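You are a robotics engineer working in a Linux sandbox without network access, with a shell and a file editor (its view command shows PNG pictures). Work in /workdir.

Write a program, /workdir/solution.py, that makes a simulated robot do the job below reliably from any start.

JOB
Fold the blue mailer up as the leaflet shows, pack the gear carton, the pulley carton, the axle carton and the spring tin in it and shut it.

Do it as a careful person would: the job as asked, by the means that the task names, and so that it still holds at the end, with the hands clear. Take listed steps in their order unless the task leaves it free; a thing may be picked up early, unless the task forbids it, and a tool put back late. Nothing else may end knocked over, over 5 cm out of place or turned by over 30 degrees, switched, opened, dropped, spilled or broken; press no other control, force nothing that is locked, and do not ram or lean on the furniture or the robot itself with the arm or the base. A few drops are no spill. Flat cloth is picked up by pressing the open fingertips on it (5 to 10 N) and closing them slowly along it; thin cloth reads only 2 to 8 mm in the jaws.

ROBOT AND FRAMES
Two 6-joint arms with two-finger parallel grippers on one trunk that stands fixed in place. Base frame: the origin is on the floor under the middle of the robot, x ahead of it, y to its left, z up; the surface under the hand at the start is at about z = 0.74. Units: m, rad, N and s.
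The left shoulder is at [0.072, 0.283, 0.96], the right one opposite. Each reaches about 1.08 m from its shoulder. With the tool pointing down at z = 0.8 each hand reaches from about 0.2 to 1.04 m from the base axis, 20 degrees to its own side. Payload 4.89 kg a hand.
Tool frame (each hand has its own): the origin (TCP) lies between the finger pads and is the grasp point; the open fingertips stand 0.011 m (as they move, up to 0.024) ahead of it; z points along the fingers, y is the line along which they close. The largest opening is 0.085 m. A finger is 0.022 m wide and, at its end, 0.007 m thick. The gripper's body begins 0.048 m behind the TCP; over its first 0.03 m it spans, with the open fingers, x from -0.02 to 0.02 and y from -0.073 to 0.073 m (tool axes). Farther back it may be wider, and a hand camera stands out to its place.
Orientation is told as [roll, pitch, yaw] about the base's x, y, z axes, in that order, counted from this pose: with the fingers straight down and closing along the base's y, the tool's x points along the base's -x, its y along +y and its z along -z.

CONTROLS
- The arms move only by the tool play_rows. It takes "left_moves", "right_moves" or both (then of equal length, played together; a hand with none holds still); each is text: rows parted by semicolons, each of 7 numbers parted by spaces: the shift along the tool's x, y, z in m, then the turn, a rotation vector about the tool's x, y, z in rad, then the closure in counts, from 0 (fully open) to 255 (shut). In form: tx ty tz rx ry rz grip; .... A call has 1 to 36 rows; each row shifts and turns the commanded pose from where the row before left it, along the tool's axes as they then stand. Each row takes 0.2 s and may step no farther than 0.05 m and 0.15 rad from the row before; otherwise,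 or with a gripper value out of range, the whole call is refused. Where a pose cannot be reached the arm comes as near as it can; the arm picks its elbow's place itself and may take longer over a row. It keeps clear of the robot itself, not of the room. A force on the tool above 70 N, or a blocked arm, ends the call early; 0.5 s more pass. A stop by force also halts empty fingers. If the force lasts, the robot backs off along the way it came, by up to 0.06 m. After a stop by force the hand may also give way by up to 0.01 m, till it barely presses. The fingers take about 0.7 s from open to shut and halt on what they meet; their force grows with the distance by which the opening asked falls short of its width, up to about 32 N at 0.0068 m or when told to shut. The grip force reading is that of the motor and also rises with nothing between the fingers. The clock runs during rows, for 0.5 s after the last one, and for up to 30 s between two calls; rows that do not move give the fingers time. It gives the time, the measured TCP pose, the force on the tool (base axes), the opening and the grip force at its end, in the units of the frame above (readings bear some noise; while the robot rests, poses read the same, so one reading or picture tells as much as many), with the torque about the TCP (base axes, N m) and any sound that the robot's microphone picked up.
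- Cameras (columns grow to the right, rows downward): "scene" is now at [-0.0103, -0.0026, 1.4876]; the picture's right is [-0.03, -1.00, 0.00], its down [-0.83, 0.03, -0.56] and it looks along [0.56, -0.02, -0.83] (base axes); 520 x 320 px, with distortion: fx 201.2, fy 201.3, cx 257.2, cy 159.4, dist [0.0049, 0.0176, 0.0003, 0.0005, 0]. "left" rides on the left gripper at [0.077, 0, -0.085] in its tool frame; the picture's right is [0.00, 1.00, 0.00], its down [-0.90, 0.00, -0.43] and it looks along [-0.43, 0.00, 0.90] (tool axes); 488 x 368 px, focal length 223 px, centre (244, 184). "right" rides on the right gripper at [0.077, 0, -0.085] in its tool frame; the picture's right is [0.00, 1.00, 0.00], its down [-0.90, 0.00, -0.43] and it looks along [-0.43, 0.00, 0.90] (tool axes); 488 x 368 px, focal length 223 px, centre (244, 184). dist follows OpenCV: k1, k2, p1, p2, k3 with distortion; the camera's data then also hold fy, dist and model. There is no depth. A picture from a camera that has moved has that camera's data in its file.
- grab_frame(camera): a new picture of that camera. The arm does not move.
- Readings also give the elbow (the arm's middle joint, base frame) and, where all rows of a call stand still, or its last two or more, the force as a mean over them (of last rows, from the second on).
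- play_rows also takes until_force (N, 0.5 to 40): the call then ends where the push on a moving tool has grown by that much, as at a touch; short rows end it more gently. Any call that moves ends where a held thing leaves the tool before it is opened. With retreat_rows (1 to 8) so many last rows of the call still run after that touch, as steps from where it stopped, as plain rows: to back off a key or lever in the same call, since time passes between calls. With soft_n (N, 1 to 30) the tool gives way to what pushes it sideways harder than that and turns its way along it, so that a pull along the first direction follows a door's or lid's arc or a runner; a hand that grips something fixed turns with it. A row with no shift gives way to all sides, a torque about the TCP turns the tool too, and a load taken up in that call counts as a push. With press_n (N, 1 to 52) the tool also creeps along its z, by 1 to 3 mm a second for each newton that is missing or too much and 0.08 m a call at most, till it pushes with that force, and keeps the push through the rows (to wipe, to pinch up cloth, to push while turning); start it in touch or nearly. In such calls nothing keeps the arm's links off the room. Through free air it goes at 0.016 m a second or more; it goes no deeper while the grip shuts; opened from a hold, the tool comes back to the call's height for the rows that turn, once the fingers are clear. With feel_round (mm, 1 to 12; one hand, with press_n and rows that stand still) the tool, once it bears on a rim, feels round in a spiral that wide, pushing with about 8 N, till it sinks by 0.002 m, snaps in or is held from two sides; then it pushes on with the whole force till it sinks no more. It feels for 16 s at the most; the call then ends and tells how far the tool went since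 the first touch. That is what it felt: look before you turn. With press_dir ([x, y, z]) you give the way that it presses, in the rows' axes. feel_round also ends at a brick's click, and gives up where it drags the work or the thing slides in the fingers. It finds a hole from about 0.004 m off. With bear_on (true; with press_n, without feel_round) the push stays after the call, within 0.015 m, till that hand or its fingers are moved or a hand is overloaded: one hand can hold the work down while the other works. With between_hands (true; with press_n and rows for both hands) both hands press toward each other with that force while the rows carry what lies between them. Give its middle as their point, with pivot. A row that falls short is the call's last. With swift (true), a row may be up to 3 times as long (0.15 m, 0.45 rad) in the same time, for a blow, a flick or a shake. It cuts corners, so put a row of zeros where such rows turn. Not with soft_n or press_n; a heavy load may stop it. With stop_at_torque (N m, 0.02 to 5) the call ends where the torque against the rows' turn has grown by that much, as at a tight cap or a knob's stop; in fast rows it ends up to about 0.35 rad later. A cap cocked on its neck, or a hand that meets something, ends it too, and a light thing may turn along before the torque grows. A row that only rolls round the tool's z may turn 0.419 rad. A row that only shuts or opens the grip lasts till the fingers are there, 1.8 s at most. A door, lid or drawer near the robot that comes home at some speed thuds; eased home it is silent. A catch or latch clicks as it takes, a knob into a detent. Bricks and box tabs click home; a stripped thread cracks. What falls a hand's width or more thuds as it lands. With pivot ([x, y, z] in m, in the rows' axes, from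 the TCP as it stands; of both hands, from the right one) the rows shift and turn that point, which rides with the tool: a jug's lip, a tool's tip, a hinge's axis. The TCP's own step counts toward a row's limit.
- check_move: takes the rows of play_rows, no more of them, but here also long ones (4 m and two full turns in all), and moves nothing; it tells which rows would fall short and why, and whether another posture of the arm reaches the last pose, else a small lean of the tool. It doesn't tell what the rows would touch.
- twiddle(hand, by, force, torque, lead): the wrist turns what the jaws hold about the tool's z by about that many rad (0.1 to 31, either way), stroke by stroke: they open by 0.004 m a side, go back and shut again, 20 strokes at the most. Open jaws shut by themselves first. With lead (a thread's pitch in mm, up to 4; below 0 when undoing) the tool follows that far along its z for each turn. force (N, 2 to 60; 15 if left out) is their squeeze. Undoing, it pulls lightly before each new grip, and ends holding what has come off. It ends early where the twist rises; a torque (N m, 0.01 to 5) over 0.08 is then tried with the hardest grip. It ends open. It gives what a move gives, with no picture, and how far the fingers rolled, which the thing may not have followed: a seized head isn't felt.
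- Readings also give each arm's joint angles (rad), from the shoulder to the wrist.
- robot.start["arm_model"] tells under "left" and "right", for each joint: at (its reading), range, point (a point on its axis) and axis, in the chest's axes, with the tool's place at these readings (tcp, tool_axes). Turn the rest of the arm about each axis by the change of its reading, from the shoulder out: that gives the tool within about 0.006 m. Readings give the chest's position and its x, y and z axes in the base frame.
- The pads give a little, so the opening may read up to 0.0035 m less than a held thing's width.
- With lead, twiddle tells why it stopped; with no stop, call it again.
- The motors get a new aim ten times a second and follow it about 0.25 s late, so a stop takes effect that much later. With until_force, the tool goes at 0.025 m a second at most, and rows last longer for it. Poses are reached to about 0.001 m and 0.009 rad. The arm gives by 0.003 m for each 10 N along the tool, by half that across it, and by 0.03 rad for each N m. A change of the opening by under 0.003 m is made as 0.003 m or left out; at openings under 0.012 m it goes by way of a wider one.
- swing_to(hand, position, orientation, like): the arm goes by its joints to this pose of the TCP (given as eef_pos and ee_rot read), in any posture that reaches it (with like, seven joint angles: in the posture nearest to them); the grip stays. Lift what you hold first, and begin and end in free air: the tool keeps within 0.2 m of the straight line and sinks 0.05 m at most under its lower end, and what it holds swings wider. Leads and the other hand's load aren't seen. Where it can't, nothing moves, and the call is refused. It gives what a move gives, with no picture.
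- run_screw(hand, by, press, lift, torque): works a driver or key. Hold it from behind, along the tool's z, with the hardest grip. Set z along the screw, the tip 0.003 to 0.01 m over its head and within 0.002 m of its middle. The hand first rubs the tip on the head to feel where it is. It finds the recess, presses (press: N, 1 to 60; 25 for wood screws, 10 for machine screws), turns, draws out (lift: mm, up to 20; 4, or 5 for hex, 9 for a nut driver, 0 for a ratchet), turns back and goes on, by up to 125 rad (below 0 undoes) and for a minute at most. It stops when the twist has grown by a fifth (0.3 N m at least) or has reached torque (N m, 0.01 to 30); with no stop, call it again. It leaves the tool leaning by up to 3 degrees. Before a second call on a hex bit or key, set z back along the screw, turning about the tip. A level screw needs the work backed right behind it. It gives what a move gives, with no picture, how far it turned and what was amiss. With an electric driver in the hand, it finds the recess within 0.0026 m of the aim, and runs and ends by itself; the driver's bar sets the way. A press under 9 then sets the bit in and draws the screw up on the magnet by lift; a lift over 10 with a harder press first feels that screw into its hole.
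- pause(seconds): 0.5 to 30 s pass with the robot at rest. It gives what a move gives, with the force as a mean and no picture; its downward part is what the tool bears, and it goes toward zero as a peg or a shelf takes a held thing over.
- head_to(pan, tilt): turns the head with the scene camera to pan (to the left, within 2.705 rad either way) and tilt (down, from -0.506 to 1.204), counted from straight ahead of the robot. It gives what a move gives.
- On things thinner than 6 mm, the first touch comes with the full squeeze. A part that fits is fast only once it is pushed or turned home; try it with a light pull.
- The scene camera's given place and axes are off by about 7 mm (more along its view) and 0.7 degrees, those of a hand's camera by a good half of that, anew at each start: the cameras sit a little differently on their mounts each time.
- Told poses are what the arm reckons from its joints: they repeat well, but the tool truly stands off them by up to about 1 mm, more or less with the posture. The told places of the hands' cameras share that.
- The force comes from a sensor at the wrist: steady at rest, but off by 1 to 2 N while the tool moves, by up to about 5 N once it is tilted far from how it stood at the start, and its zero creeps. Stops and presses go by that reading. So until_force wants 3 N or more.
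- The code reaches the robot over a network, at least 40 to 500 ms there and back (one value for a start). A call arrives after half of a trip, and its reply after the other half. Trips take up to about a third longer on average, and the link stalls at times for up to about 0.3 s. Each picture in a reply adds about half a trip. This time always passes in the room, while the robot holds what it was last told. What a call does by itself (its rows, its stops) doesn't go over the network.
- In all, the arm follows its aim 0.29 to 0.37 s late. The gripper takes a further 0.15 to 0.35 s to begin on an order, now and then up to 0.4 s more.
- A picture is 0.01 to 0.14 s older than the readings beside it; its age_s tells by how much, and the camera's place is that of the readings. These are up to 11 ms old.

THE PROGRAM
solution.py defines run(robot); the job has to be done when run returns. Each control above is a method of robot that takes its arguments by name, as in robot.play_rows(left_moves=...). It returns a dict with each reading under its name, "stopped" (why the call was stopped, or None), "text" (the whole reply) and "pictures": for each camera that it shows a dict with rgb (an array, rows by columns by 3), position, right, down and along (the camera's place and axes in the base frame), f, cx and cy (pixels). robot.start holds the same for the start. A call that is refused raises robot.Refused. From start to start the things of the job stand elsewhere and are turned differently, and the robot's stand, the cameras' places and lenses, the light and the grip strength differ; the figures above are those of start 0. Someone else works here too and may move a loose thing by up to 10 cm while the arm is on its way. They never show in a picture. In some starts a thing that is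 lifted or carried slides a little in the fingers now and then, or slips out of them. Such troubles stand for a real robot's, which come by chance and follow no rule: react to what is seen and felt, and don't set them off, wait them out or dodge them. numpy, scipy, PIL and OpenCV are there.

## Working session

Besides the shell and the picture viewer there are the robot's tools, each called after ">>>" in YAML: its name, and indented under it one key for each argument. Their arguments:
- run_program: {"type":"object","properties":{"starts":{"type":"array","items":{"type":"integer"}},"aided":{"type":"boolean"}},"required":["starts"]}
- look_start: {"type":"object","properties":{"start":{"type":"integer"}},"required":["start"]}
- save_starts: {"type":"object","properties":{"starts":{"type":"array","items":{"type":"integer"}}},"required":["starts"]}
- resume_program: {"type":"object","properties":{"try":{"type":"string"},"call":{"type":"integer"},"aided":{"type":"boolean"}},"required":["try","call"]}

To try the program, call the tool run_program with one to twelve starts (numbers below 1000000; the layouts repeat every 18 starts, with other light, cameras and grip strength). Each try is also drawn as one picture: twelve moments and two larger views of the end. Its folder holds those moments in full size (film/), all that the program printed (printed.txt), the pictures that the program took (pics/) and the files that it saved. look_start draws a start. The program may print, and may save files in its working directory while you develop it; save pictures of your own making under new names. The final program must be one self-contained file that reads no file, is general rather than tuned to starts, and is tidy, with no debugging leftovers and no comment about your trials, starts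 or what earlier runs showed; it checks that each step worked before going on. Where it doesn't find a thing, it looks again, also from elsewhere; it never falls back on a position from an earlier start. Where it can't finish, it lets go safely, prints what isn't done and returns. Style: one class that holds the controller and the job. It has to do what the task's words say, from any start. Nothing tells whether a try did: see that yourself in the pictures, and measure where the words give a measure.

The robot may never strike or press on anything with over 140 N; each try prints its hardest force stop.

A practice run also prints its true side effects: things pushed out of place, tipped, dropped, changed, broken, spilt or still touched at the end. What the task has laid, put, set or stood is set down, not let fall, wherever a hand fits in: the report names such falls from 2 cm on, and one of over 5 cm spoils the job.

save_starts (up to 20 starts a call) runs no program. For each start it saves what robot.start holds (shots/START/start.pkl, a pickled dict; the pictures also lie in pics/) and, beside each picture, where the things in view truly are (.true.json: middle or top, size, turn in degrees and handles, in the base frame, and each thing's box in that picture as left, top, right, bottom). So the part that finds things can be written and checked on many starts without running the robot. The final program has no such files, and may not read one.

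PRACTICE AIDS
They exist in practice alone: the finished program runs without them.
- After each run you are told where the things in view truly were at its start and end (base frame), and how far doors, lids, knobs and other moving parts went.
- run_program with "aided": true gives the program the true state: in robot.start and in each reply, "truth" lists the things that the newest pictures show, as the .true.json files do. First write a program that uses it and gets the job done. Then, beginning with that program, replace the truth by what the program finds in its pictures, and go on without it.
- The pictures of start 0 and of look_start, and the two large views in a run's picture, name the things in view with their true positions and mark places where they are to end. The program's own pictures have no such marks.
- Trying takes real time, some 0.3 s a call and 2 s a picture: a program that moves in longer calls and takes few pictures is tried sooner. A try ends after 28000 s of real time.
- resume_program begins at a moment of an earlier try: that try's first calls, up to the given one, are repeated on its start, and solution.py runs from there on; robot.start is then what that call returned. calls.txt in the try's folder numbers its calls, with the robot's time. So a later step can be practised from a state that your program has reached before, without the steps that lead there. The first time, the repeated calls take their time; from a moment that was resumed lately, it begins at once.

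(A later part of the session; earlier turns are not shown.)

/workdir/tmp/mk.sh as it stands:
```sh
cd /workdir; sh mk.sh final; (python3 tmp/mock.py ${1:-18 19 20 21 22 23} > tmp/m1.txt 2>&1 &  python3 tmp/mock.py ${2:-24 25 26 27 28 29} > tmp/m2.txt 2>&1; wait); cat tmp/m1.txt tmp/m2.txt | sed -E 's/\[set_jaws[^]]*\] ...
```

```bash
cd /workdir; wc -l src/*; cat mk.sh; cat src/a_head.py src/b_control.py
```

```text
  106 src/a_head.py
  242 src/b_control.py
  428 src/c_vision.py
  176 src/d_plan.py
  340 src/e_fold.py
  213 src/f_pack.py
  134 src/g_job.py
 1639 total
# mk.sh [dev settings...]: final build with no args = "final"
cd /workdir; cat src/a_head.py src/b_control.py src/c_vision.py src/d_plan.py src/e_fold.py src/f_pack.py src/g_job.py > solution.py
if [ "$1" != final ]; then cat dev/harness.py >> solution.py; for a in "$@"; do echo "Dev.$a" >> solution.py; done; fi
python3 -m py_compile solution.py && echo built
"""Folds the blue mailer, packs the three cartons and the tin in it and shuts it.

Lengths are millimetres, angles degrees and forces newtons. The mailer frame has its origin on the
table under the middle of the mailer's floor, x to the right, y toward the lid and z up. A side is
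-1 (left) or +1 (right). One hand holds the card while the other folds it.
"""
import re
from collections import namedtuple
from functools import partial
from itertools import permutations, product

import cv2
import numpy as np
from scipy import ndimage
from scipy.spatial import ConvexHull
from scipy.spatial.transform import Rotation

LEFT, RIGHT, SCENE = "left", "right", "scene"
HAND = {-1: LEFT, 1: RIGHT}
SIDE = {LEFT: -1, RIGHT: 1}
POINTING_DOWN = np.diag([-1.0, 1.0, -1.0])
CARD = 3.0
CELL = 5.0
TRIES = 6

Pose = namedtuple("Pose", "tcp axes width")
Fit = namedtuple("Fit", "state share score")
Stage = namedtuple("Stage", "poses landings shade", defaults=([], []))
Item = namedtuple("Item", "length width rounding grip_turn drop nudge slot")

# In packing order. The hand cannot reach the walls with a carton in it, so each is set down at
# `drop`, slid by `nudge` toward the lid, let go and pushed to `slot`. `grip_turn` is the angle from
# its length to the line of the jaws.
ITEMS = {
    "gear carton": Item(70, 48, 0, 0, (-15, 12), 15, (-49, 27)),
    "pulley carton": Item(60, 44, 0, 0, (-15, -28), 6.5, (-53, -21.5)),
    "axle carton": Item(80, 26, 0, 90, (42, 2), 0, (42, 37)),
    "spring tin": Item(52, 52, 26, 0, (26, -13), 0, (26, -13)),
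}
ITEM_HEIGHT = 18.0


def vec(*values):
    return np.array(values, float)


def sin(angle):
    return np.sin(np.radians(angle))


def cos(angle):
    return np.cos(np.radians(angle))


def heading(direction):
    return np.degrees(np.arctan2(direction[1], direction[0]))


def wrap(angle):
    return (angle + 180) % 360 - 180


def unit(vectors):
    return vectors / (np.linalg.norm(vectors, axis=-1, keepdims=True) + 1e-12)


def turn(x=0.0, y=0.0, z=0.0):
    """The rotation matrix of a rotation vector."""
    return cv2.Rodrigues(np.radians(vec(x, y, z)))[0]


def pointing(azimuth, lean_x=0.0, lean_y=0.0):
    """Tool axes: fingers down, the camera's side toward the azimuth, the wrist leaning toward +x and +y."""
    return turn(x=-lean_y) @ turn(y=lean_x) @ turn(z=azimuth + 180) @ POINTING_DOWN


def cut_panels():
    """The blank: name -> (parent, point on the crease, axis of the crease, outline)."""
    def mirrored(half):
        return half + [(-x, y) for x, y in reversed(half)]

    panels = {"floor": (None, None, None, mirrored([(108, -61.5), (108, 61.5)]))}
    for end, name in ((-1, "front"), (1, "back")):
        panels[name] = ("floor", (0, 61.5 * end), (end, 0), mirrored([(105, 61.5 * end), (105, 124.5 * end)]))
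    panels["lid"] = ("back", (0, 124.5), (1, 0), mirrored([(97, 124.5), (97, 244.2)]))
    panels["tuck"] = ("lid", (0, 244.2), (1, 0), mirrored([(92.5, 244.2), (92.5, 278), (90, 288), (81, 297.5), (71, 300.5)]))
    for side, hand in HAND.items():
        def add(name, parent, half):
            outline = [(side * x, y) for x, y in half]
            panels[f"{hand} {name}"] = (parent, (outline[0][0], 0), (0, -side), outline)

        def strip(near, far, near_half, far_half):
            return [(near, -near_half), (far, -far_half), (far, far_half), (near, near_half)]

        for end, name in ((-1, "front"), (1, "back")):
            ear = [(105, 64.5), (162.2, 65), (162.2, 106), (138, 119.6), (105, 122.3)]
            add(f"{name} ear", name, [(x, y * end) for x, y in ear])
        add("outer wall", "floor", strip(108, 171.3, 62.5, 62.5))
        add("rim", f"{hand} outer wall", strip(171.3, 178.2, 58.3, 58.3))
        add("inner wall", f"{hand} rim", strip(178.2, 238.5, 58.3, 55.3))
        add("wing", "lid", [(97, 125), (111, 129.7), (123, 138.5), (138, 156), (150.7, 177), (150.7, 218), (97, 237.3)])
    return panels


PANELS = cut_panels()
CREASES = [name for name in PANELS if name != "floor"]

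class MailerJob:
    """The controller and the job. A step that goes wrong raises RuntimeError and is tried again."""

    def __init__(self, robot):
        self.robot = robot
        self.reply = robot.start
        self.goal = {hand: Pose(*self.measured(hand), self.opening(hand)) for hand in SIDE}
        self.holds, self.stage, self.expected, self.margin, self.clicks = {}, None, {}, 36, 0
        self.state = {"x": 0.0, "y": 0.0, "yaw": 0.0, "z": 740.0, **dict.fromkeys(CREASES, 0.0),
                      **{(camera, i): 0.0 for camera in (LEFT, RIGHT, SCENE) for i in range(6)}}
        self.table_colour, self.table, self.items = {}, {}, {}
        self.model_card()

    # ---------------------------------------------------------------- readings and frames

    def note(self, reply):
        self.reply = {**self.reply, **reply}
        self.clicks += sum(line.count("click") for line in reply["text"].splitlines() if line.startswith("heard"))
        return reply

    def measured(self, hand):
        axes = Rotation.from_euler("xyz", self.reply[hand + "_ee_rot"]).as_matrix() @ POINTING_DOWN
        return 1000 * vec(*self.reply[hand + "_eef_pos"]), axes

    def opening(self, hand):
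        return 1000 * self.reply[hand + "_gripper_width"]

    def shoulder(self, hand):
        start = self.robot.start
        return 1000 * (vec(*start["chest position"]) + start["arm_model"][hand]["point"][0])

    @staticmethod
    def tip_length(width):
        """How far the fingertips stand ahead of the TCP."""
        return np.interp(width, [0, 18, 31, 45, 58, 72, 85.3], [24.5, 24.6, 23.8, 22.2, 19.9, 16, 11.2])

    @property
    def frame(self):
        return turn(z=self.state["yaw"]), vec(self.state["x"], self.state["y"], self.state["z"])

    def to_mailer(self, point):
        axes, origin = self.frame
        return (point - origin) @ axes

    def to_base(self, point):
        axes, origin = self.frame
        return origin + point @ axes.T

    def tip(self, hand, offset=(0, 0, 0)):
        tcp, axes = self.measured(hand)
        return self.to_mailer(tcp + axes @ (vec(0, 0, self.tip_length(self.opening(hand))) + offset))

    def force(self, hand):
        return vec(*self.reply[hand + "_wrist_force"]) @ self.frame[0]

    def pose(self, point, axes, width=0.0, offset=(0, 0, 0)):
        """The pose that puts the middle of the fingertips, or a spot offset from it, at a point of the mailer frame."""
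        axes = self.frame[0] @ axes
        return Pose(self.to_base(vec(*point)) - axes @ (vec(0, 0, self.tip_length(width)) + offset), axes, width)

    def leeway(self, hand, tcp, axes):
        """About how far the tool may stray from here before the arm is at a limit or meets the robot."""
        side, wrist = SIDE[hand], tcp - 242 * axes[:, 2]
        x, y, z = np.moveaxis(wrist - self.shoulder(hand), -1, 0)
        span = np.hypot(x, y)
        ahead = np.sqrt(np.maximum(span ** 2 - 133 ** 2, 1))
        swing = np.degrees(np.arctan2(y, x) - side * np.arctan2(133, ahead))
        pitch = np.degrees(np.arctan2(axes[0, 2] * cos(swing) + axes[1, 2] * sin(swing), -axes[2, 2]))
        stretch = np.hypot(ahead - 100 * cos(pitch), z - 100 * sin(pitch))
        outward = cos(pitch) * (axes[0, 0] * cos(swing) + axes[1, 0] * sin(swing)) + sin(pitch) * axes[2, 0]
        roll_left = np.degrees(np.arccos(np.clip(outward, -1, 1))) - 5
        from_other = np.linalg.norm((wrist - self.shoulder(HAND[-side]))[..., :2], axis=-1)
        from_trunk = np.minimum(tcp[..., 0], wrist[..., 0]) + np.maximum(abs(wrist[..., 1]) - 450, 0) - 215
        return np.min([817 - stretch, stretch - 164, span - 208 + 1.2 * np.minimum(pitch, 0), 4 * roll_left,
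                       from_other - 285 - 0.2 * (z - 100), from_trunk], axis=0)

    def in_reach(self, hand, pose):
        """The pose, drawn toward the middle of the arm's range as far as is needed."""
        home = vec(480, -300 * SIDE[hand], pose.tcp[2])
        places = np.linspace(pose.tcp, home, 40)
        return pose._replace(tcp=places[np.minimum(self.leeway(hand, places, pose.axes), 12).argmax()])

    # ---------------------------------------------------------------- motion

    def between(self, hand, a, b, step, rows):
        """Rows from one pose to the next; the hand rolls the way that keeps its last joint off its stop."""
        def angles(pose):
            lean_x, lean_y, roll = Rotation.from_matrix(pose.axes @ POINTING_DOWN).as_euler("XYZ", degrees=True)
            away = heading(pose.tcp - 242 * pose.axes[:, 2] - self.shoulder(hand)) - 12 * SIDE[hand]
            return vec(lean_x, lean_y, away + wrap(roll - away))

        first, last = angles(a), angles(b)
        if abs(wrap(last[2] - first[2])) < 30:
            last[2] = first[2] + wrap(last[2] - first[2])
        count = int(max(rows, np.ceil(np.linalg.norm(b.tcp - a.tcp) / step), np.ceil(np.linalg.norm(last - first) / 7.5)))
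        while True:
            turns = Rotation.from_euler("XYZ", np.linspace(first, last, count + 1), degrees=True)
            if (turns[:-1].inv() * turns[1:]).magnitude().max() < 0.145:
                break
            count += 1
        places = np.linspace(a.tcp, b.tcp, count + 1)
        return [Pose(tcp, axes @ POINTING_DOWN, b.width) for tcp, axes in zip(places[1:], turns[1:].as_matrix())]

    def row(self, hand, pose):
        """The row of play_rows that takes a hand on to a pose."""
        last, self.goal[hand] = self.goal[hand], pose
        change = np.r_[(pose.tcp - last.tcp) @ last.axes / 1000, Rotation.from_matrix(last.axes.T @ pose.axes).as_rotvec()]
        closure = np.interp(pose.width, [0, 2.7, 8, 12.6, 18, 31.3, 45.1, 58.5, 72.2, 85.3], [255, 245, 230, 215, 200, 160, 120, 80, 40, 0])
        return " ".join(f"{value:.6f}" for value in change) + f" {round(float(closure))}"

    def play(self, paths, **options):
        """One call of play_rows, with a path for one hand or for both; gives why it stopped."""
        moves = {hand + "_moves": ";".join(self.row(hand, pose) for pose in path) for hand, path in paths.items()}
        try:
            reply = self.note(self.robot.play_rows(**moves, **options))
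        except self.robot.Refused as refusal:
            for hand in paths:
                self.settle(hand)
            raise RuntimeError(f"a move was refused: {refusal}") from refusal
        return reply["stopped"] or ("out of reach" if "out of reach" in reply["text"] else "")

    def move(self, hand, *poses, step=40, rows=1, slack=12, **options):
        """Takes a hand through poses, in steps no longer than `step` and with at least `rows` rows to each.

        At the end of its range the hand may fall short by `slack`; if it misses by more, later plans keep a wider margin.
        """
        def rows_through(targets):
            return [row for a, b in zip([self.goal[hand], *targets], targets) for row in self.between(hand, a, b, step, rows)]

        path, restarts = rows_through(poses), 0
        while path:
            part, path = path[:36], path[36:]
            stopped = self.play({hand: part}, **options)
            if not stopped:
                continue
            self.settle(hand)
            restarts += 1
            if "held thing" in stopped and restarts < 6:
                rest = part[min(int(re.search(r"row (\d+)", stopped)[1]), len(part)) - 1:]
                path = rows_through(rest[:1]) + rest[1:] + path
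            elif stopped == "out of reach" and np.linalg.norm(self.goal[hand].tcp - part[-1].tcp) < slack and restarts < 6:
                path = rows_through(path[:1]) + path[1:]
            else:
                self.margin += 15 * (stopped == "out of reach")
                raise RuntimeError(f"the {hand} hand did not get through: {stopped}")

    def settle(self, hand):
        """Takes the measured pose as the commanded one."""
        self.goal[hand] = Pose(*self.measured(hand), self.goal[hand].width)

    def shift(self, hand, by, **options):
        self.move(hand, self.goal[hand]._replace(tcp=self.goal[hand].tcp + self.frame[0] @ by), **options)

    def set_jaws(self, hand, width, rows=4):
        self.move(hand, self.goal[hand]._replace(width=width), rows=rows)

    def pause(self, seconds):
        self.note(self.robot.pause(seconds=seconds))

    def touch_down(self, hand, depth=25, force=4, step=3.0):
        """Lowers the hand till it touches; gives the height of the fingertips."""
        start = self.goal[hand]
        path = self.between(hand, start, start._replace(tcp=start.tcp - (0, 0, depth)), step, 1)
        stopped = self.play({hand: path}, until_force=force)
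        if "as much as was asked" in stopped:
            self.goal[hand] = start._replace(tcp=vec(*start.tcp[:2], self.measured(hand)[0][2]))
        elif stopped:
            self.settle(hand)
        return self.tip(hand)[2]

    def land(self, hand, point, axes, offset):
        """Sets the shut fingertips on the table beside the card, slowly since neither gives; returns their height."""
        self.move(hand, self.pose((*point[:2], 60), axes, 0, offset), self.pose((*point[:2], 25), axes, 0, offset))
        height = self.touch_down(hand, 31, step=0.9)
        self.keep_hold()
        if height > 2.2:
            raise RuntimeError("the fingertip came down on something")
        return height

    def feel_edge(self, hand, direction, force, first=5.0):
        """Steps along the table till the card's edge pushes back."""
        before = self.force(hand) @ direction
        self.shift(hand, direction * first - (0, 0, 0.5), step=2)
        for _ in range(10):
            push = before - self.force(hand) @ direction
            if push > force - 0.7:
                return
            self.shift(hand, direction * (1.8 if push < 2.5 else max((force - push) / 3, 0.7)))
        raise RuntimeError("the fingertip did not meet the card's edge")

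    def bear_down(self, hand, force):
        """Presses down, and keeps pressing while the other hand works."""
        down = [float(value) for value in -self.goal[hand].axes[2]]
        self.move(hand, self.goal[hand], rows=4, press_n=force, press_dir=down, bear_on=True)
        self.settle(hand)
        self.holds[hand] = force

    def keep_hold(self):
        """Presses down anew where a holding hand has let up."""
        for hand, force in list(self.holds.items()):
            if self.force(hand)[2] < 0.5 * force:
                self.bear_down(hand, force)

    def rise(self, hand, height):
        """Goes straight up from wherever the hand is, pressed in or not."""
        for _ in range(2):
            self.settle(hand)
            if self.tip(hand)[2] < height - 5:
                self.shift(hand, (0, 0, height - self.tip(hand)[2]), slack=60)
        self.settle(hand)

    def overhead(self, hand, target, height, swing=0.0, width=0.0):
        """A pose for a view of a target on the table, with the camera swung from the side that faces the shoulder."""
        azimuth = heading(self.shoulder(hand) - target) + swing
        place = vec(target[0] + 38 * cos(azimuth), target[1] + 38 * sin(azimuth), self.state["z"] + height)
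        return self.in_reach(hand, Pose(place + (0, 0, self.tip_length(width)), pointing(azimuth), width))

    def park(self, hand, work=None):
        """Takes the hand high up to its own side, out of the way of work at a point or at the mailer."""
        side, work = SIDE[hand], self.frame[1] if work is None else work
        parked = self.overhead(hand, vec(420, -side * np.clip(430 - side * work[1], 150, 500), 0), 300, 80 * side)
        if np.linalg.norm(self.measured(hand)[0] - parked.tcp) > 15:
            self.settle(hand)
            above = self.goal[hand]._replace(tcp=vec(*self.goal[hand].tcp[:2], parked.tcp[2]))
            self.move(hand, self.in_reach(hand, above), parked, step=48, slack=np.inf)

    def park_both(self):
        """The left arm gets a second go, as the right one may have barred its way."""
        for hand in (LEFT, RIGHT, LEFT):
            self.park(hand)

    @staticmethod
    def perch_place(side):
        """Where a hand waits between steps: in front of its corner of the mailer, which its camera sees between the jaws."""
        return vec(170 * side, -70, 200), pointing(-90 + 50 * side, 17 * side, -14)

    def perch(self, hand):
        if abs(wrap(self.state["yaw"] + 80)) > 65:
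            self.park(hand)
        else:
            self.move(hand, self.in_reach(hand, self.pose(*self.perch_place(SIDE[hand]), 85)), slack=np.inf)
```

```bash
cd /workdir; cat src/e_fold.py src/g_job.py
```

```text
    # ---------------------------------------------------------------- holding

    def hold_panel(self):
        """The left hand presses the flat left side on the table."""
        axes = pointing(180, -30)
        self.move(LEFT, self.pose((-178, 0, 120), axes, 70), self.pose((-178, 0, 25), axes, 70))
        if self.touch_down(LEFT, 30) > 14:
            raise RuntimeError("the fingertips came down on something")
        self.bear_down(LEFT, 45)

    def wall_grip(self, side, x=45, lean=20):
        """Where and how the hand of this side pinches the front wall."""
        return self.card_point("front", x * side, -98), pointing(90 - 90 * side, lean * side)

    def pinch_wall(self, side, *where):
        hand, (grip, axes) = HAND[side], self.wall_grip(side, *where)
        self.move(hand, self.pose(grip + (30 * side, 0, 92), axes, 35))
        self.move(hand, self.pose(grip, axes, 35), step=25)
        self.move(hand, self.pose(grip, axes), rows=6)
        if self.opening(hand) > 6:
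            raise RuntimeError("the jaws did not close on the front wall")

    def hold_wall(self, side, force, *where):
        """The hand of this side pinches the front wall and presses it down."""
        self.pinch_wall(side, *where)
        self.bear_down(HAND[side], force)
        if self.tip(HAND[side])[2] < 22:
            raise RuntimeError("the front wall is not in the jaws")

    def hold_rim(self):
        """The right hand presses on the rim of the right wall, clear of the lid."""
        axes, offset = pointing(0, 17), (-3, 0, 0)
        self.move(RIGHT, self.pose((135, -5, 125), axes, 50, offset), self.pose((109.5, -5, 78), axes, 50, offset))
        if self.touch_down(RIGHT, 20) < 62:
            raise RuntimeError("the fingertips missed the rim")
        self.bear_down(RIGHT, 25)

    def let_go(self):
        self.stage = None
        while self.holds:
            hand, _ = self.holds.popitem()
            self.settle(hand)
            if self.goal[hand].width < 30:
                self.set_jaws(hand, 30)
            self.rise(hand, 150)
            self.perch(hand)

    # ---------------------------------------------------------------- front and back walls

    def lift_back(self):
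        """Lifts the lid by the edge of its left wing, and so bends the back wall up."""
        x, offset, inward = -119, (0, 5.5, 0), vec(sin(20), -cos(20), 0)

        def arc(angle, radius):
            return vec(x, 61.5 + radius * cos(angle), 1.5 + radius * sin(angle))

        def on_edge(angle, radius, depth, lean=0.0):
            axes = pointing(np.interp(angle, [10, 60], [20, 0]), -np.interp(angle, [0, 30], [0, 10]), lean)
            return self.pose(arc(angle, radius) - depth * vec(0, sin(lean), cos(lean)), axes, 0, offset)

        def on_face(angle, radius):
            axes = pointing(0, -10, np.interp(angle, [90, 120], [15, 0]))
            return self.pose(arc(angle, radius) + 1.5 * vec(0, sin(angle), -cos(angle)), axes, 0, offset)

        edge = self.card_point("left wing", x, 229.5)
        self.expected = {"back": 67, "lid": 16}
        self.move(RIGHT, self.in_reach(RIGHT, self.pose((x + 40, 120, max(150, edge[2] + 130)), pointing(0))))
        if edge[2] < 18:
            ground = self.land(RIGHT, vec(x, 229, 0) - 6 * inward, pointing(20), offset)
            self.feel_edge(RIGHT, inward, 7)
            radius = self.tip(RIGHT, offset)[1] - 61.5
            self.move(RIGHT, *[on_edge(angle, radius - 3 - max(angle - 10, 0) / 10, 2 + angle / 10)
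                               for angle in (1, 2, 4, 6, 8, 10, 13, 16, 20, 24, 28, *[31] * 16)])
            self.move(RIGHT, *[on_edge(angle, radius + out, depth)
                               for angle, out, depth in ((24, 2, 4), (18, 8, 5), (10, 6, 8), (7, 3, 8), (0, 2, 1 - ground))], step=10)
            self.feel_edge(RIGHT, inward, 4.5, first=2.5)
            start, radius = 2.4, self.tip(RIGHT, offset)[1] - 63.5
        else:
            start, radius = heading(edge[1:] - (61.5, 1.5)), min(np.hypot(edge[1] - 61.5, edge[2] - 1.5) - 1, 166)
            self.move(RIGHT, on_edge(start, radius + 12, -50), on_edge(start, radius + 12, 8), on_edge(start, radius, 8), step=20)
        self.move(RIGHT, *[on_edge(angle, radius, 8, np.interp(angle, [15, 55], [0, 15]))
                           for angle in (3.4, 5.4, 7.4, 10.4, 14.4, 19.4, 25.4, 31.4, 37.4, 46, 52, 58, 66) if angle > start])
        self.move(RIGHT, *[on_face(angle, radius - 7 - (angle - 66) / 20) for angle in (72, 80, 90, 100, 110, 120, 130, 140)], step=15)
        self.pause(5)
        self.move(RIGHT, *[on_face(angle, radius - 10) for angle in (125, 110, 95, 80, 68)])
        self.move(RIGHT, *[self.in_reach(RIGHT, self.pose(point, pointing(0))) for point in ((x - 30, 125, 270), (-60, 60, 290))])

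    def raise_front(self):
        """Lifts the front wall by its edge, then bends it far over so that it springs back upright."""
        x, offset, axes = -85, (0, -5.5, 0), pointing(0)

        def arc(angle, radius):
            return vec(x, -61.5 - radius * cos(angle), 1.5 + radius * sin(angle))

        def on_edge(angle, radius, depth):
            return self.pose(arc(angle, radius) - (0, 0, depth), axes, 0, offset)

        def on_face(angle, inward=0.0):
            point = arc(angle, 52) + vec(inward, -1.5 * sin(angle), -1.5 * cos(angle))
            return self.pose(point, pointing(0, 0, -np.interp(angle, [70, 110], [0, 15])), 0, offset)

        start = self.state["front"]
        self.expected = {"front": 90, "left front ear": -23, "right front ear": -23}
        self.move(RIGHT, self.pose((x, -135, 120), axes, 0, offset))
        if start < 8:
            ground = self.land(RIGHT, (x, -130), axes, offset)
            self.feel_edge(RIGHT, vec(0, 1, 0), 14)
            radius = -66 - self.tip(RIGHT, offset)[1]
            self.move(RIGHT, *[on_edge(angle, radius, 2 + angle / 20) for angle in range(3, 40, 3)], *[on_edge(39, radius, 4)] * 12)
            self.move(RIGHT, on_edge(30, 66, 4), on_edge(15, 70, 4), self.pose((x, -130, ground + 1.5), axes, 0, offset))
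            start = 0
        else:
            self.move(RIGHT, on_edge(max(min(start, 70), 12), 78, 13), step=20)
        self.move(RIGHT, *[on_edge(angle, np.interp(angle, [12, 50], [62, 61]), np.interp(angle, [12, 50], [13, 9]))
                           for angle in (12, 16, 20, 25, 30, 35, 40, 45, 50) if angle > start])
        self.move(RIGHT, on_edge(np.clip(start, 60, 69), 62, 9), on_edge(70, 63, 10), on_face(80), on_face(90),
                  *[on_face(angle, np.interp(angle, [100, 140], [0, 15])) for angle in (100, 110, 120, 130, 140, 150, 162)], rows=2)
        self.pause(7)
        self.move(RIGHT, *[on_face(angle) for angle in (140, 120, 100, 80)],
                  self.pose((x, -100, 60), axes, 0, offset), self.pose((x, -100, 130), axes, 0, offset))

    def press_back(self):
        """Reaches behind the lid and bends the back wall far over, so that it springs back upright."""
        x, offset = -70, (0, 5.5, 0)

        def on_face(angle, lean):
            point = (x, 61.5 + 52 * cos(angle) + 1.5 * sin(angle), 1.5 + 52 * sin(angle) - 1.5 * cos(angle))
            return self.pose(point, pointing(0, 0, lean), 0, offset)

        def above(y, z, lean):
            return self.in_reach(RIGHT, self.pose((x, y, z), pointing(0, 0, lean)))

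        behind = max(self.card_point("tuck", 0, 300.5)[1] + 35, 150)
        self.expected = {"back": 91, "lid": 13, "front": 88, "left back ear": -17, "right back ear": -17}
        self.move(RIGHT, self.pose((100, -60, 290), pointing(0)), above(20, 285, 0), above(behind, 270, 0))
        self.move(RIGHT, above(behind, 190, 17), step=5, until_force=12)
        self.move(RIGHT, above(behind, 150, 25), self.pose((x, 115, 50), pointing(0, 0, 38), 0, offset), on_face(60, 40))
        self.move(RIGHT, *[on_face(angle, np.interp(angle, [75, 90, 110, 125], [40, 32, 18, 5]))
                           for angle in (70, 80, 90, 100, 115, 125, 135, 145, 153, 162)], rows=2)
        self.pause(7)
        self.move(RIGHT, on_face(140, 5), on_face(120, 15), on_face(100, 30), on_face(80, 40),
                  self.pose((x, 130, 60), pointing(0, 0, 35)), above(150, 150, 20), above(130, 280, 0),
                  self.pose((120, 0, 290), pointing(0)))

    def straighten_lid(self):
        """Pinches the right wing and bends the lid back, so that it stands upright and leaves room for the hands."""
        def at(back, lid, width=0.0, twist=0.0, up=70.0):
            tilt = back + lid - 90
            point = (125 + 0.18 * (up - 70), 61.5 + 63 * cos(back) - up * sin(tilt), 1.5 + 63 * sin(back) + up * cos(tilt))
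            return self.pose(point, pointing(0, 10, twist - tilt), width)

        back, lid = self.state["back"], self.state["lid"]
        self.expected = {"back": 87, "lid": 0}
        self.move(RIGHT, self.pose((160, -30, 280), pointing(0), 70), at(back, lid, 70, up=190), at(back, lid, 70, up=71))
        self.move(RIGHT, at(back, lid, up=71), rows=6)
        self.move(RIGHT, at(85, lid - 8, twist=8, up=67), at(85, -5, twist=9, up=66), *[at(85, -13, twist=10, up=66)] * 12, step=10)
        self.move(RIGHT, at(90, -3, up=67), *[at(99, 2, twist=3, up=68)] * 5, at(90, 0, up=69), step=10)
        self.move(RIGHT, at(90, 0, 50), rows=5)
        self.move(RIGHT, at(90, 0, 50, up=150))

    # ---------------------------------------------------------------- ears and side walls

    @staticmethod
    def ear_contact(side, end, fold, back_off=0.0):
        """Where the shut fingertips are, and the tool's axes, when they have pushed an ear to an angle."""
        along, normal = vec(side * cos(fold), -end * sin(fold), 0), vec(side * sin(fold), end * cos(fold), 0)
        if end < 0:
            azimuth, lean_x, lean_y = -90, np.interp(fold, [0, 90, 150], [10, 14, 5]), np.interp(fold, [100, 145], [0, 9])
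        else:
            azimuth, lean_x, lean_y = (np.interp(fold, [0, 30, 60, 90], values)
                                       for values in ([0, -30, -60, -90], [38, 33, 16, 6], [0, -14, -22, -16]))
        axes = pointing(azimuth if side > 0 else 180 - azimuth, side * lean_x, lean_y)
        corners = np.array([(a * x, b * y, -z) for x, y, z in ((11, 5.5, 0), (7.5, 12, 9.5), (11, 5.5, 30), (7.5, 12, 30))
                            for a in (1, -1) for b in (1, -1)])
        hinge = vec(105 * side, 61.5 * end, np.interp(fold, [0, 100], [34, 16]))
        stand_off = CARD / 2 - (corners @ axes.T @ normal).min()
        return hinge + np.interp(fold, [30, 90], [41, 45]) * along + stand_off * normal - back_off * axes[:, 2], axes

    def fold_ear(self, side, end):
        """Sweeps an ear far into the box, so that it springs back square to its wall."""
        hand, wall = HAND[side], "back" if end > 0 else "front"

        def at(fold, back_off=0.0):
            return self.pose(*self.ear_contact(side, end, fold, back_off))

        self.expected = {f"{hand} {wall} ear": 89}
        start = min(self.state[f"{hand} {wall} ear"] - 19, 55)
        start = -36 if start < 0 else start
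        if end > 0:
            self.move(hand, self.in_reach(hand, self.pose((235 * side, 105 if start < 0 else 0, 200), pointing(90 - 90 * side, 20 * side))))
        self.move(hand, at(start, 100), at(start))
        self.move(hand, *[at(fold) for fold in np.linspace(-20, 152, 16) if fold > start], step=10)
        self.pause(6)
        self.move(hand, at(130), at(110), at(90), at(72), at(72, 90))

    def roll_side(self, side):
        """Stands the outer wall up by the side's edge, then closes the jaws over it to roll the inner wall in."""
        hand, axes, inward = HAND[side], pointing(-90), vec(-side, 0, 0)
        facing = np.sign(axes[:, 1] @ inward)

        def chain(outer, rolled, along):
            """The point (|x|, z) on the inner wall's outside, for the outer wall's angle and the sum of the next two."""
            angles = vec(outer, outer + min(0.7 * rolled, 97), outer + rolled, outer + rolled - 90)
            return vec(108, 1.5) + vec(cos(angles), sin(angles)) @ (63.3, 6.9, along, 1.5)

        def at(point, face=5.5, depth=0.0, width=0.0):
            return self.pose((side * point[0], 0, point[1] - depth), axes, width, (0, facing * (face + width / 2), 0))

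        height, clicks = self.card_point(f"{hand} inner wall", 238.5 * side, 0)[2], self.clicks
        self.expected = {f"{hand} outer wall": 89.6, f"{hand} rim": 92, f"{hand} inner wall": 87}
        self.move(hand, at((255, 130)))
        if height < 10:
            ground = self.land(hand, (245 * side, 0), axes, (0, 5.5 * facing, 0))
            self.feel_edge(hand, inward, 6)
            self.state["x"], self.state["y"], _ = self.to_base(vec(self.tip(hand, (0, 5.5 * facing, 0))[0] - 239 * side, 0, 0))
            self.move(hand, *[at(chain(outer, rolled, 61.5) - (2.4, 0.5 - ground)) for outer, rolled in (
                (1, 2), (2, 5), (3, 9), (3, 14), (3, 20), (3, 27), (3, 34), (3, 42), (3, 50))])
            self.pause(6)
            self.move(hand, *[at(chain(3, rolled, 61.5) - (0.7, -ground)) for rolled in (40, 30, 20)], at((245, 24)), at((247, 4)), step=10)
            height = 0
        else:
            self.move(hand, at((255, np.clip(height - 22, 4, 70))))
        lift = [(chain(outer, rolled, 61.5), 11.5, 20)
                for outer, rolled in ((0, 21), (3, 27), (6, 35), (10, 43), (14, 51), (18, 59), (22, 68))]
        lift += [(chain(outer, 70, 51), 11.5, 9.5) for outer in (30, 40, 50)]
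        self.move(hand, *[at(*where) for where in lift if where[0][1] > min(height, 90)],
                  *[at(chain(outer, 72, 40)) for outer in (60, 70, 80, 86, 91)], step=10)
        self.move(hand, at(chain(89, 75, 40), width=10), *[at(chain(89, 76, 40 + 0.17 * width), 0, 0, width)
                                                         for width in (20, 30, 40, 50, 60, 70)], rows=4)
        for rolled in (90, 105, 120, 132, 144, 152, 159):
            point = chain(90, rolled, np.interp(rolled, [132, 159], [52, 61]))
            self.move(hand, at(point, 0, 0, np.interp(rolled, [105, 144], [118, 110]) - point[0]), rows=6)
            if self.force(hand)[2] > 20:
                raise RuntimeError(f"the {hand} inner wall jams")
        for _ in range(4):
            for width in (22, 17, 12):
                self.move(hand, at((109.8 - width, 7), 0, 0, width), rows=6)
            self.move(hand, at((104.5, 7), 0), rows=8)
            if self.opening(hand) < 12:
                break
        self.move(hand, self.pose((104.5 * side, 0, 7), axes, 30), rows=5)
        self.move(hand, self.pose((104.5 * side, 0, 110), axes, 30))
        for press in (10.5, 15):
            self.move(hand, self.pose((101 * side, 0, 100), axes), self.pose((101 * side, 0, 76), axes), rows=4)
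            self.touch_down(hand)
            self.shift(hand, (0, 0, -press), step=1)
            self.rise(hand, 120)
            if self.clicks >= clicks + 2:
                return
        raise RuntimeError(f"the tabs of the {hand} wall did not click home")

    # ---------------------------------------------------------------- the lid

    def on_lid(self, lid, x, up, forward=0.0):
        """A point given from the lid's crease, along the lid and out of its inner face, for its lean from upright."""
        crease = self.card_point("back", 0, 124.5)
        return vec(x, crease[1] - up * sin(lid) - forward * cos(lid), crease[2] + up * cos(lid) - forward * sin(lid))

    def lid_lean(self):
        return self.state["back"] + self.state["lid"] - 90

    def fold_wing(self, side):
        """One finger pushes the wing round; then the jaws squeeze wing and lid together."""
        hand, lid = HAND[side], max(self.lid_lean(), 1)
        axes, front = turn(x=lid) @ pointing(90 + 90 * side, 62 * side), turn(x=lid) @ (0, -1, 0)
        facing = np.sign(axes[:, 1] @ front)
        corners = np.array([(a * x, facing * y, -z) for x, y, z in ((11, 0, 0), (11, 5.5, 0), (7.5, 12, 9.5)) for a in (1, -1)])

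        def at(x, forward, width, back_off=0.0):
            return self.pose(self.on_lid(lid, side * x, 50, forward) - back_off * axes[:, 2], axes, width, (0, facing * width / 2, 0))

        def on_wing(fold, radius, width, give=0.0):
            stand_off = CARD / 2 - (corners @ axes.T @ (vec(side * sin(fold), 0, 0) - cos(fold) * front)).min()
            return at(97 + radius * cos(fold) + stand_off * sin(fold), give + radius * sin(fold) - stand_off * cos(fold), width)

        start = self.state[f"{hand} wing"]
        self.expected = {f"{hand} wing": 92.5}
        self.move(hand, self.in_reach(hand, self.pose((225 * side, 50, 220), pointing(-90 - 45 * side, 20 * side), 60)))
        if start < 20:
            behind = 50 * sin(lid - self.lid_lean()) + 20
            self.move(hand, at(135, -behind - 2, 60, 60), at(132, -behind, 60))
        else:
            pose = on_wing(min(start, 90) - 15, 42, 62)
            self.move(hand, pose._replace(tcp=pose.tcp - 80 * pose.axes[:, 2]), pose)
        self.move(hand, *[on_wing(fold, np.interp(fold, [0, 45, 100], [35, 38, 42]), 60, np.interp(fold, [0, 8, 45, 100], [0, 6, 7, 5]))
                          for fold in (0, 8, 16, 25, 35, 45, 55, 70, 85, 100) if start < 20 or fold > min(start, 90)], step=6)
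        for fold in (112, 124, 134, 143, 151, 158):
            width = 42 * sin(fold) + 4.5 + np.interp(fold, [112, 135], [6, 1])
            self.move(hand, on_wing(fold, 42, width, np.interp(fold, [100, 134], [5, 0])), rows=6)
        self.pause(6)
        self.move(hand, on_wing(140, 42, 38), on_wing(120, 42, 50), on_wing(95, 42, 62), rows=5)
        pose = on_wing(80, 42, 62)
        self.move(hand, pose, pose._replace(tcp=pose.tcp - 80 * pose.axes[:, 2]),
                  self.in_reach(hand, self.pose((225 * side, 20, 220), pointing(-90 - 45 * side, 20 * side), 62)))

    def crease_tuck(self):
        """Pinches the tuck flap and creases it while taking the lid back, which also opens the box for packing."""
        def at(lid, tuck, twist=0.0, width=0.0, along=38.0):
            point = self.on_lid(lid, 0, 119.7) + along * vec(0, -sin(lid + tuck), cos(lid + tuck))
            return self.pose(point, pointing(180, 0, -(lid + tuck + twist)), width)

        lid, tuck = self.lid_lean(), self.state["tuck"]
        self.expected = {"lid": 58.6 - self.state["back"], "tuck": 50.6}
        self.move(LEFT, self.in_reach(LEFT, self.pose((-170, -40, 300), pointing(200), 70)), at(lid, tuck, 0, 70, 110), at(lid, tuck, 0, 70, 40))
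        self.move(LEFT, at(lid, tuck, along=40), rows=6)
        path = [at(*angles) for angles in ((-3, 12, 14), (-12, 28, 10), (-30, 50, 6), (-48, 72, 4), (-62, 88, 3)) if angles[1] > tuck + 5]
        self.move(LEFT, at(lid, tuck, 8, along=37), *path, step=8)
        self.pause(6)
        self.move(LEFT, at(-48, 70), at(-34, 52), step=10)
        self.move(LEFT, at(-34, 52, 0, 50), rows=5)
        self.move(LEFT, at(-34, 52, 0, 50, 110), self.in_reach(LEFT, self.pose((-120, 0, 290), pointing(200), 50)))

    def shut_lid(self):
        """A finger on the tuck flap brings the lid down and steers the flap behind the front wall; then it presses the lid home."""
        def at(lid, tuck, stand_off):
            angle = lid + tuck
            lean = np.interp(angle, [20, 90, 170], [18, 0, -25])
            along, face = (35, 5.5) if angle + lean < 90 else (24, -5.5)
            point = (self.on_lid(lid, 0, 119.7) + along * vec(0, -sin(angle), cos(angle))
                     + (CARD / 2 + stand_off) * vec(0, cos(angle), sin(angle)) + face * vec(0, cos(lean), -sin(lean)))
            return self.pose(point, pointing(180, 0, lean))

        lid, tuck, axes = self.lid_lean(), self.state["tuck"], pointing(180)
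        self.expected = {"lid": 181 - self.state["back"], "tuck": 88}
        if lid < 70:
            behind = at(lid, tuck, 14)
            self.move(LEFT, self.in_reach(LEFT, self.pose((-110, -20, 290), axes)),
                      self.in_reach(LEFT, behind._replace(tcp=behind.tcp + (0, 0, 55))), behind)
            path = ((lid + 5, tuck, 0), (-10, 53, -1), (5, 55, -1), (18, 68, -1.5), (30, 80, -2), (38, 90, -3), (45, 100, -4),
                    (50, 108, -5), (55, 114, -5), (62, 115, -5), (69, 112, -4), (76, 106, -3))
            self.move(LEFT, *[at(angle, max(fold, tuck), press) for angle, fold, press in path if angle > lid], step=6)
            self.move(LEFT, at(76, 104, 0), at(76, 104, 12), step=4)
        self.move(LEFT, self.pose((0, -75, 125), axes), self.pose((0, -45, 125), axes), self.pose((0, -45, 105), axes))
        height = self.touch_down(LEFT, 45, 15)
        self.pause(4)
        self.rise(LEFT, 150)
        self.let_go()
        if height > 66:
            raise RuntimeError("the lid did not go home")

    # ---------------------------------------------------------------- the job

    def retreat(self):
        """Frees each hand that is not holding the mailer, and takes it up."""
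        for hand in SIDE:
            if hand not in self.holds:
                self.settle(hand)
                self.set_jaws(hand, min(self.opening(hand) + 12, 85))
                if self.tip(hand)[2] < 150:
                    self.shift(hand, self.frame[0].T @ self.goal[hand].axes[:, 2] * -70, slack=80)
                above = self.goal[hand]._replace(tcp=self.goal[hand].tcp + (0, 0, max(200 - self.tip(hand)[2], 0)))
                self.move(hand, self.in_reach(hand, above), slack=60)

    def recover(self):
        """After a mishap: lets go, and looks at the mailer and the items anew."""
        self.retreat()
        if not self.table:
            return
        self.let_go()
        for hand in SIDE:
            self.perch(hand)
        self.locate()
        self.park_both()
        views = self.look(SCENE, LEFT, RIGHT)
        for name in ITEMS:
            if not self.in_mailer(name):
                self.see_item(name, views, 160)

    def attempt(self, what, step, *arguments):
        for count in range(TRIES):
            try:
                if count:
                    self.recover()
                return step(*arguments)
            except RuntimeError as mishap:
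                print(f"Mishap in {what}: {mishap}.")
        raise RuntimeError(f"{what} did not work")

    def take_hold(self, stage):
        """Lets go, makes room for a stage, and takes hold of the mailer as the stage needs it."""
        self.let_go()
        self.locate()
        if stage != "shutting" or self.lid_lean() < 15:
            self.make_room(stage)
        for hand in SIDE:
            self.perch(hand)
        self.locate()
        before = self.frame[1]
        {"back wall": self.hold_panel, "front wall": self.hold_panel, "lid": self.hold_panel,
         "right ears": partial(self.hold_wall, -1, 18), "left side": partial(self.hold_wall, 1, 18),
         "right side": partial(self.hold_wall, -1, 30), "lid flaps": partial(self.hold_wall, 1, 30, 32, 15),
         "packing": lambda: None, "shutting": self.hold_rim}[stage]()
        self.locate()
        if np.linalg.norm(self.frame[1] - before) > 8:
            raise RuntimeError("the mailer has moved")
        self.stage = stage

    def fold(self, stage, hand, action, limits):
        """Makes a fold unless the cameras show its creases within their limits, and checks it."""
        def done():
            return all(low <= self.state[name] <= high for name, (low, high) in limits.items())

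        if self.stage != stage and not done():
            self.take_hold(stage)
        if done():
            return
        self.keep_hold()
        action()
        self.perch(hand)
        expected = self.expected
        self.locate()
        if not done():
            self.expected = expected
            raise RuntimeError("the fold did not stay")

    def wing(self, side):
        self.fold("right side" if side > 0 else "lid flaps", HAND[side], partial(self.fold_wing, side), {f"{HAND[side]} wing": (83, 110)})

    def close(self):
        """Shuts the lid. One that stands upright has been tried and has caught on a wing, so the wings are folded anew."""
        if -12 < self.lid_lean() < 15:
            for side in (1, -1):
                self.state[f"{HAND[side]} wing"] = 62.0
                self.wing(side)
        self.take_hold("shutting")
        self.shut_lid()
        self.perch(LEFT)
        self.locate()
        if self.state["lid"] < 70:
            raise RuntimeError("the lid did not stay down")

    def steps(self):
        """The job, as (what, method, its arguments)."""
        def ears(side, stage):
            return [(f"folding the {HAND[side]} {wall} ear", self.fold, stage, HAND[side], partial(self.fold_ear, side, end),
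                     {f"{HAND[side]} {wall} ear": (75, 115)}) for end, wall in ((1, "back"), (-1, "front"))]

        def wall(side, stage):
            return (f"rolling the {HAND[side]} wall", self.fold, stage, HAND[side], partial(self.roll_side, side),
                    {f"{HAND[side]} outer wall": (84, 96)})

        return [
            ("finding the blank", self.survey),
            ("lifting the back wall", self.fold, "back wall", RIGHT, self.lift_back, {"back": (50, 110)}),
            ("raising the front wall", self.fold, "front wall", RIGHT, self.raise_front, {"front": (80, 105)}),
            ("squaring the back wall", self.fold, "lid", RIGHT, self.press_back, {"back": (82, 105)}),
            ("straightening the lid", self.fold, "lid", RIGHT, self.straighten_lid, {"lid": (-15, 6)}),
            *ears(1, "right ears"), *ears(-1, "left side"), wall(-1, "left side"), wall(1, "right side"),
            ("folding the right wing", self.wing, 1),
            ("folding the left wing", self.wing, -1),
            ("creasing the tuck flap", self.fold, "lid flaps", LEFT, self.crease_tuck, {"tuck": (35, 90)}),
            *[(f"packing the {name}", self.pack, name) for name in ITEMS],
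            ("checking the contents", self.check_contents),
            ("shutting the lid", self.close),
        ]

    def run(self):
        left = self.steps()
        try:
            while left:
                self.attempt(*left[0])
                left.pop(0)
        except RuntimeError as mishap:
            print(f"Giving up: {mishap}")
        try:
            self.holds.clear()
            self.retreat()
        except RuntimeError as mishap:
            print(f"Backing off: {mishap}")
        print("Not done: " + ", ".join(step[0] for step in left) if left else "The mailer is folded, packed and shut.")


def run(robot):
    MailerJob(robot).run()
```

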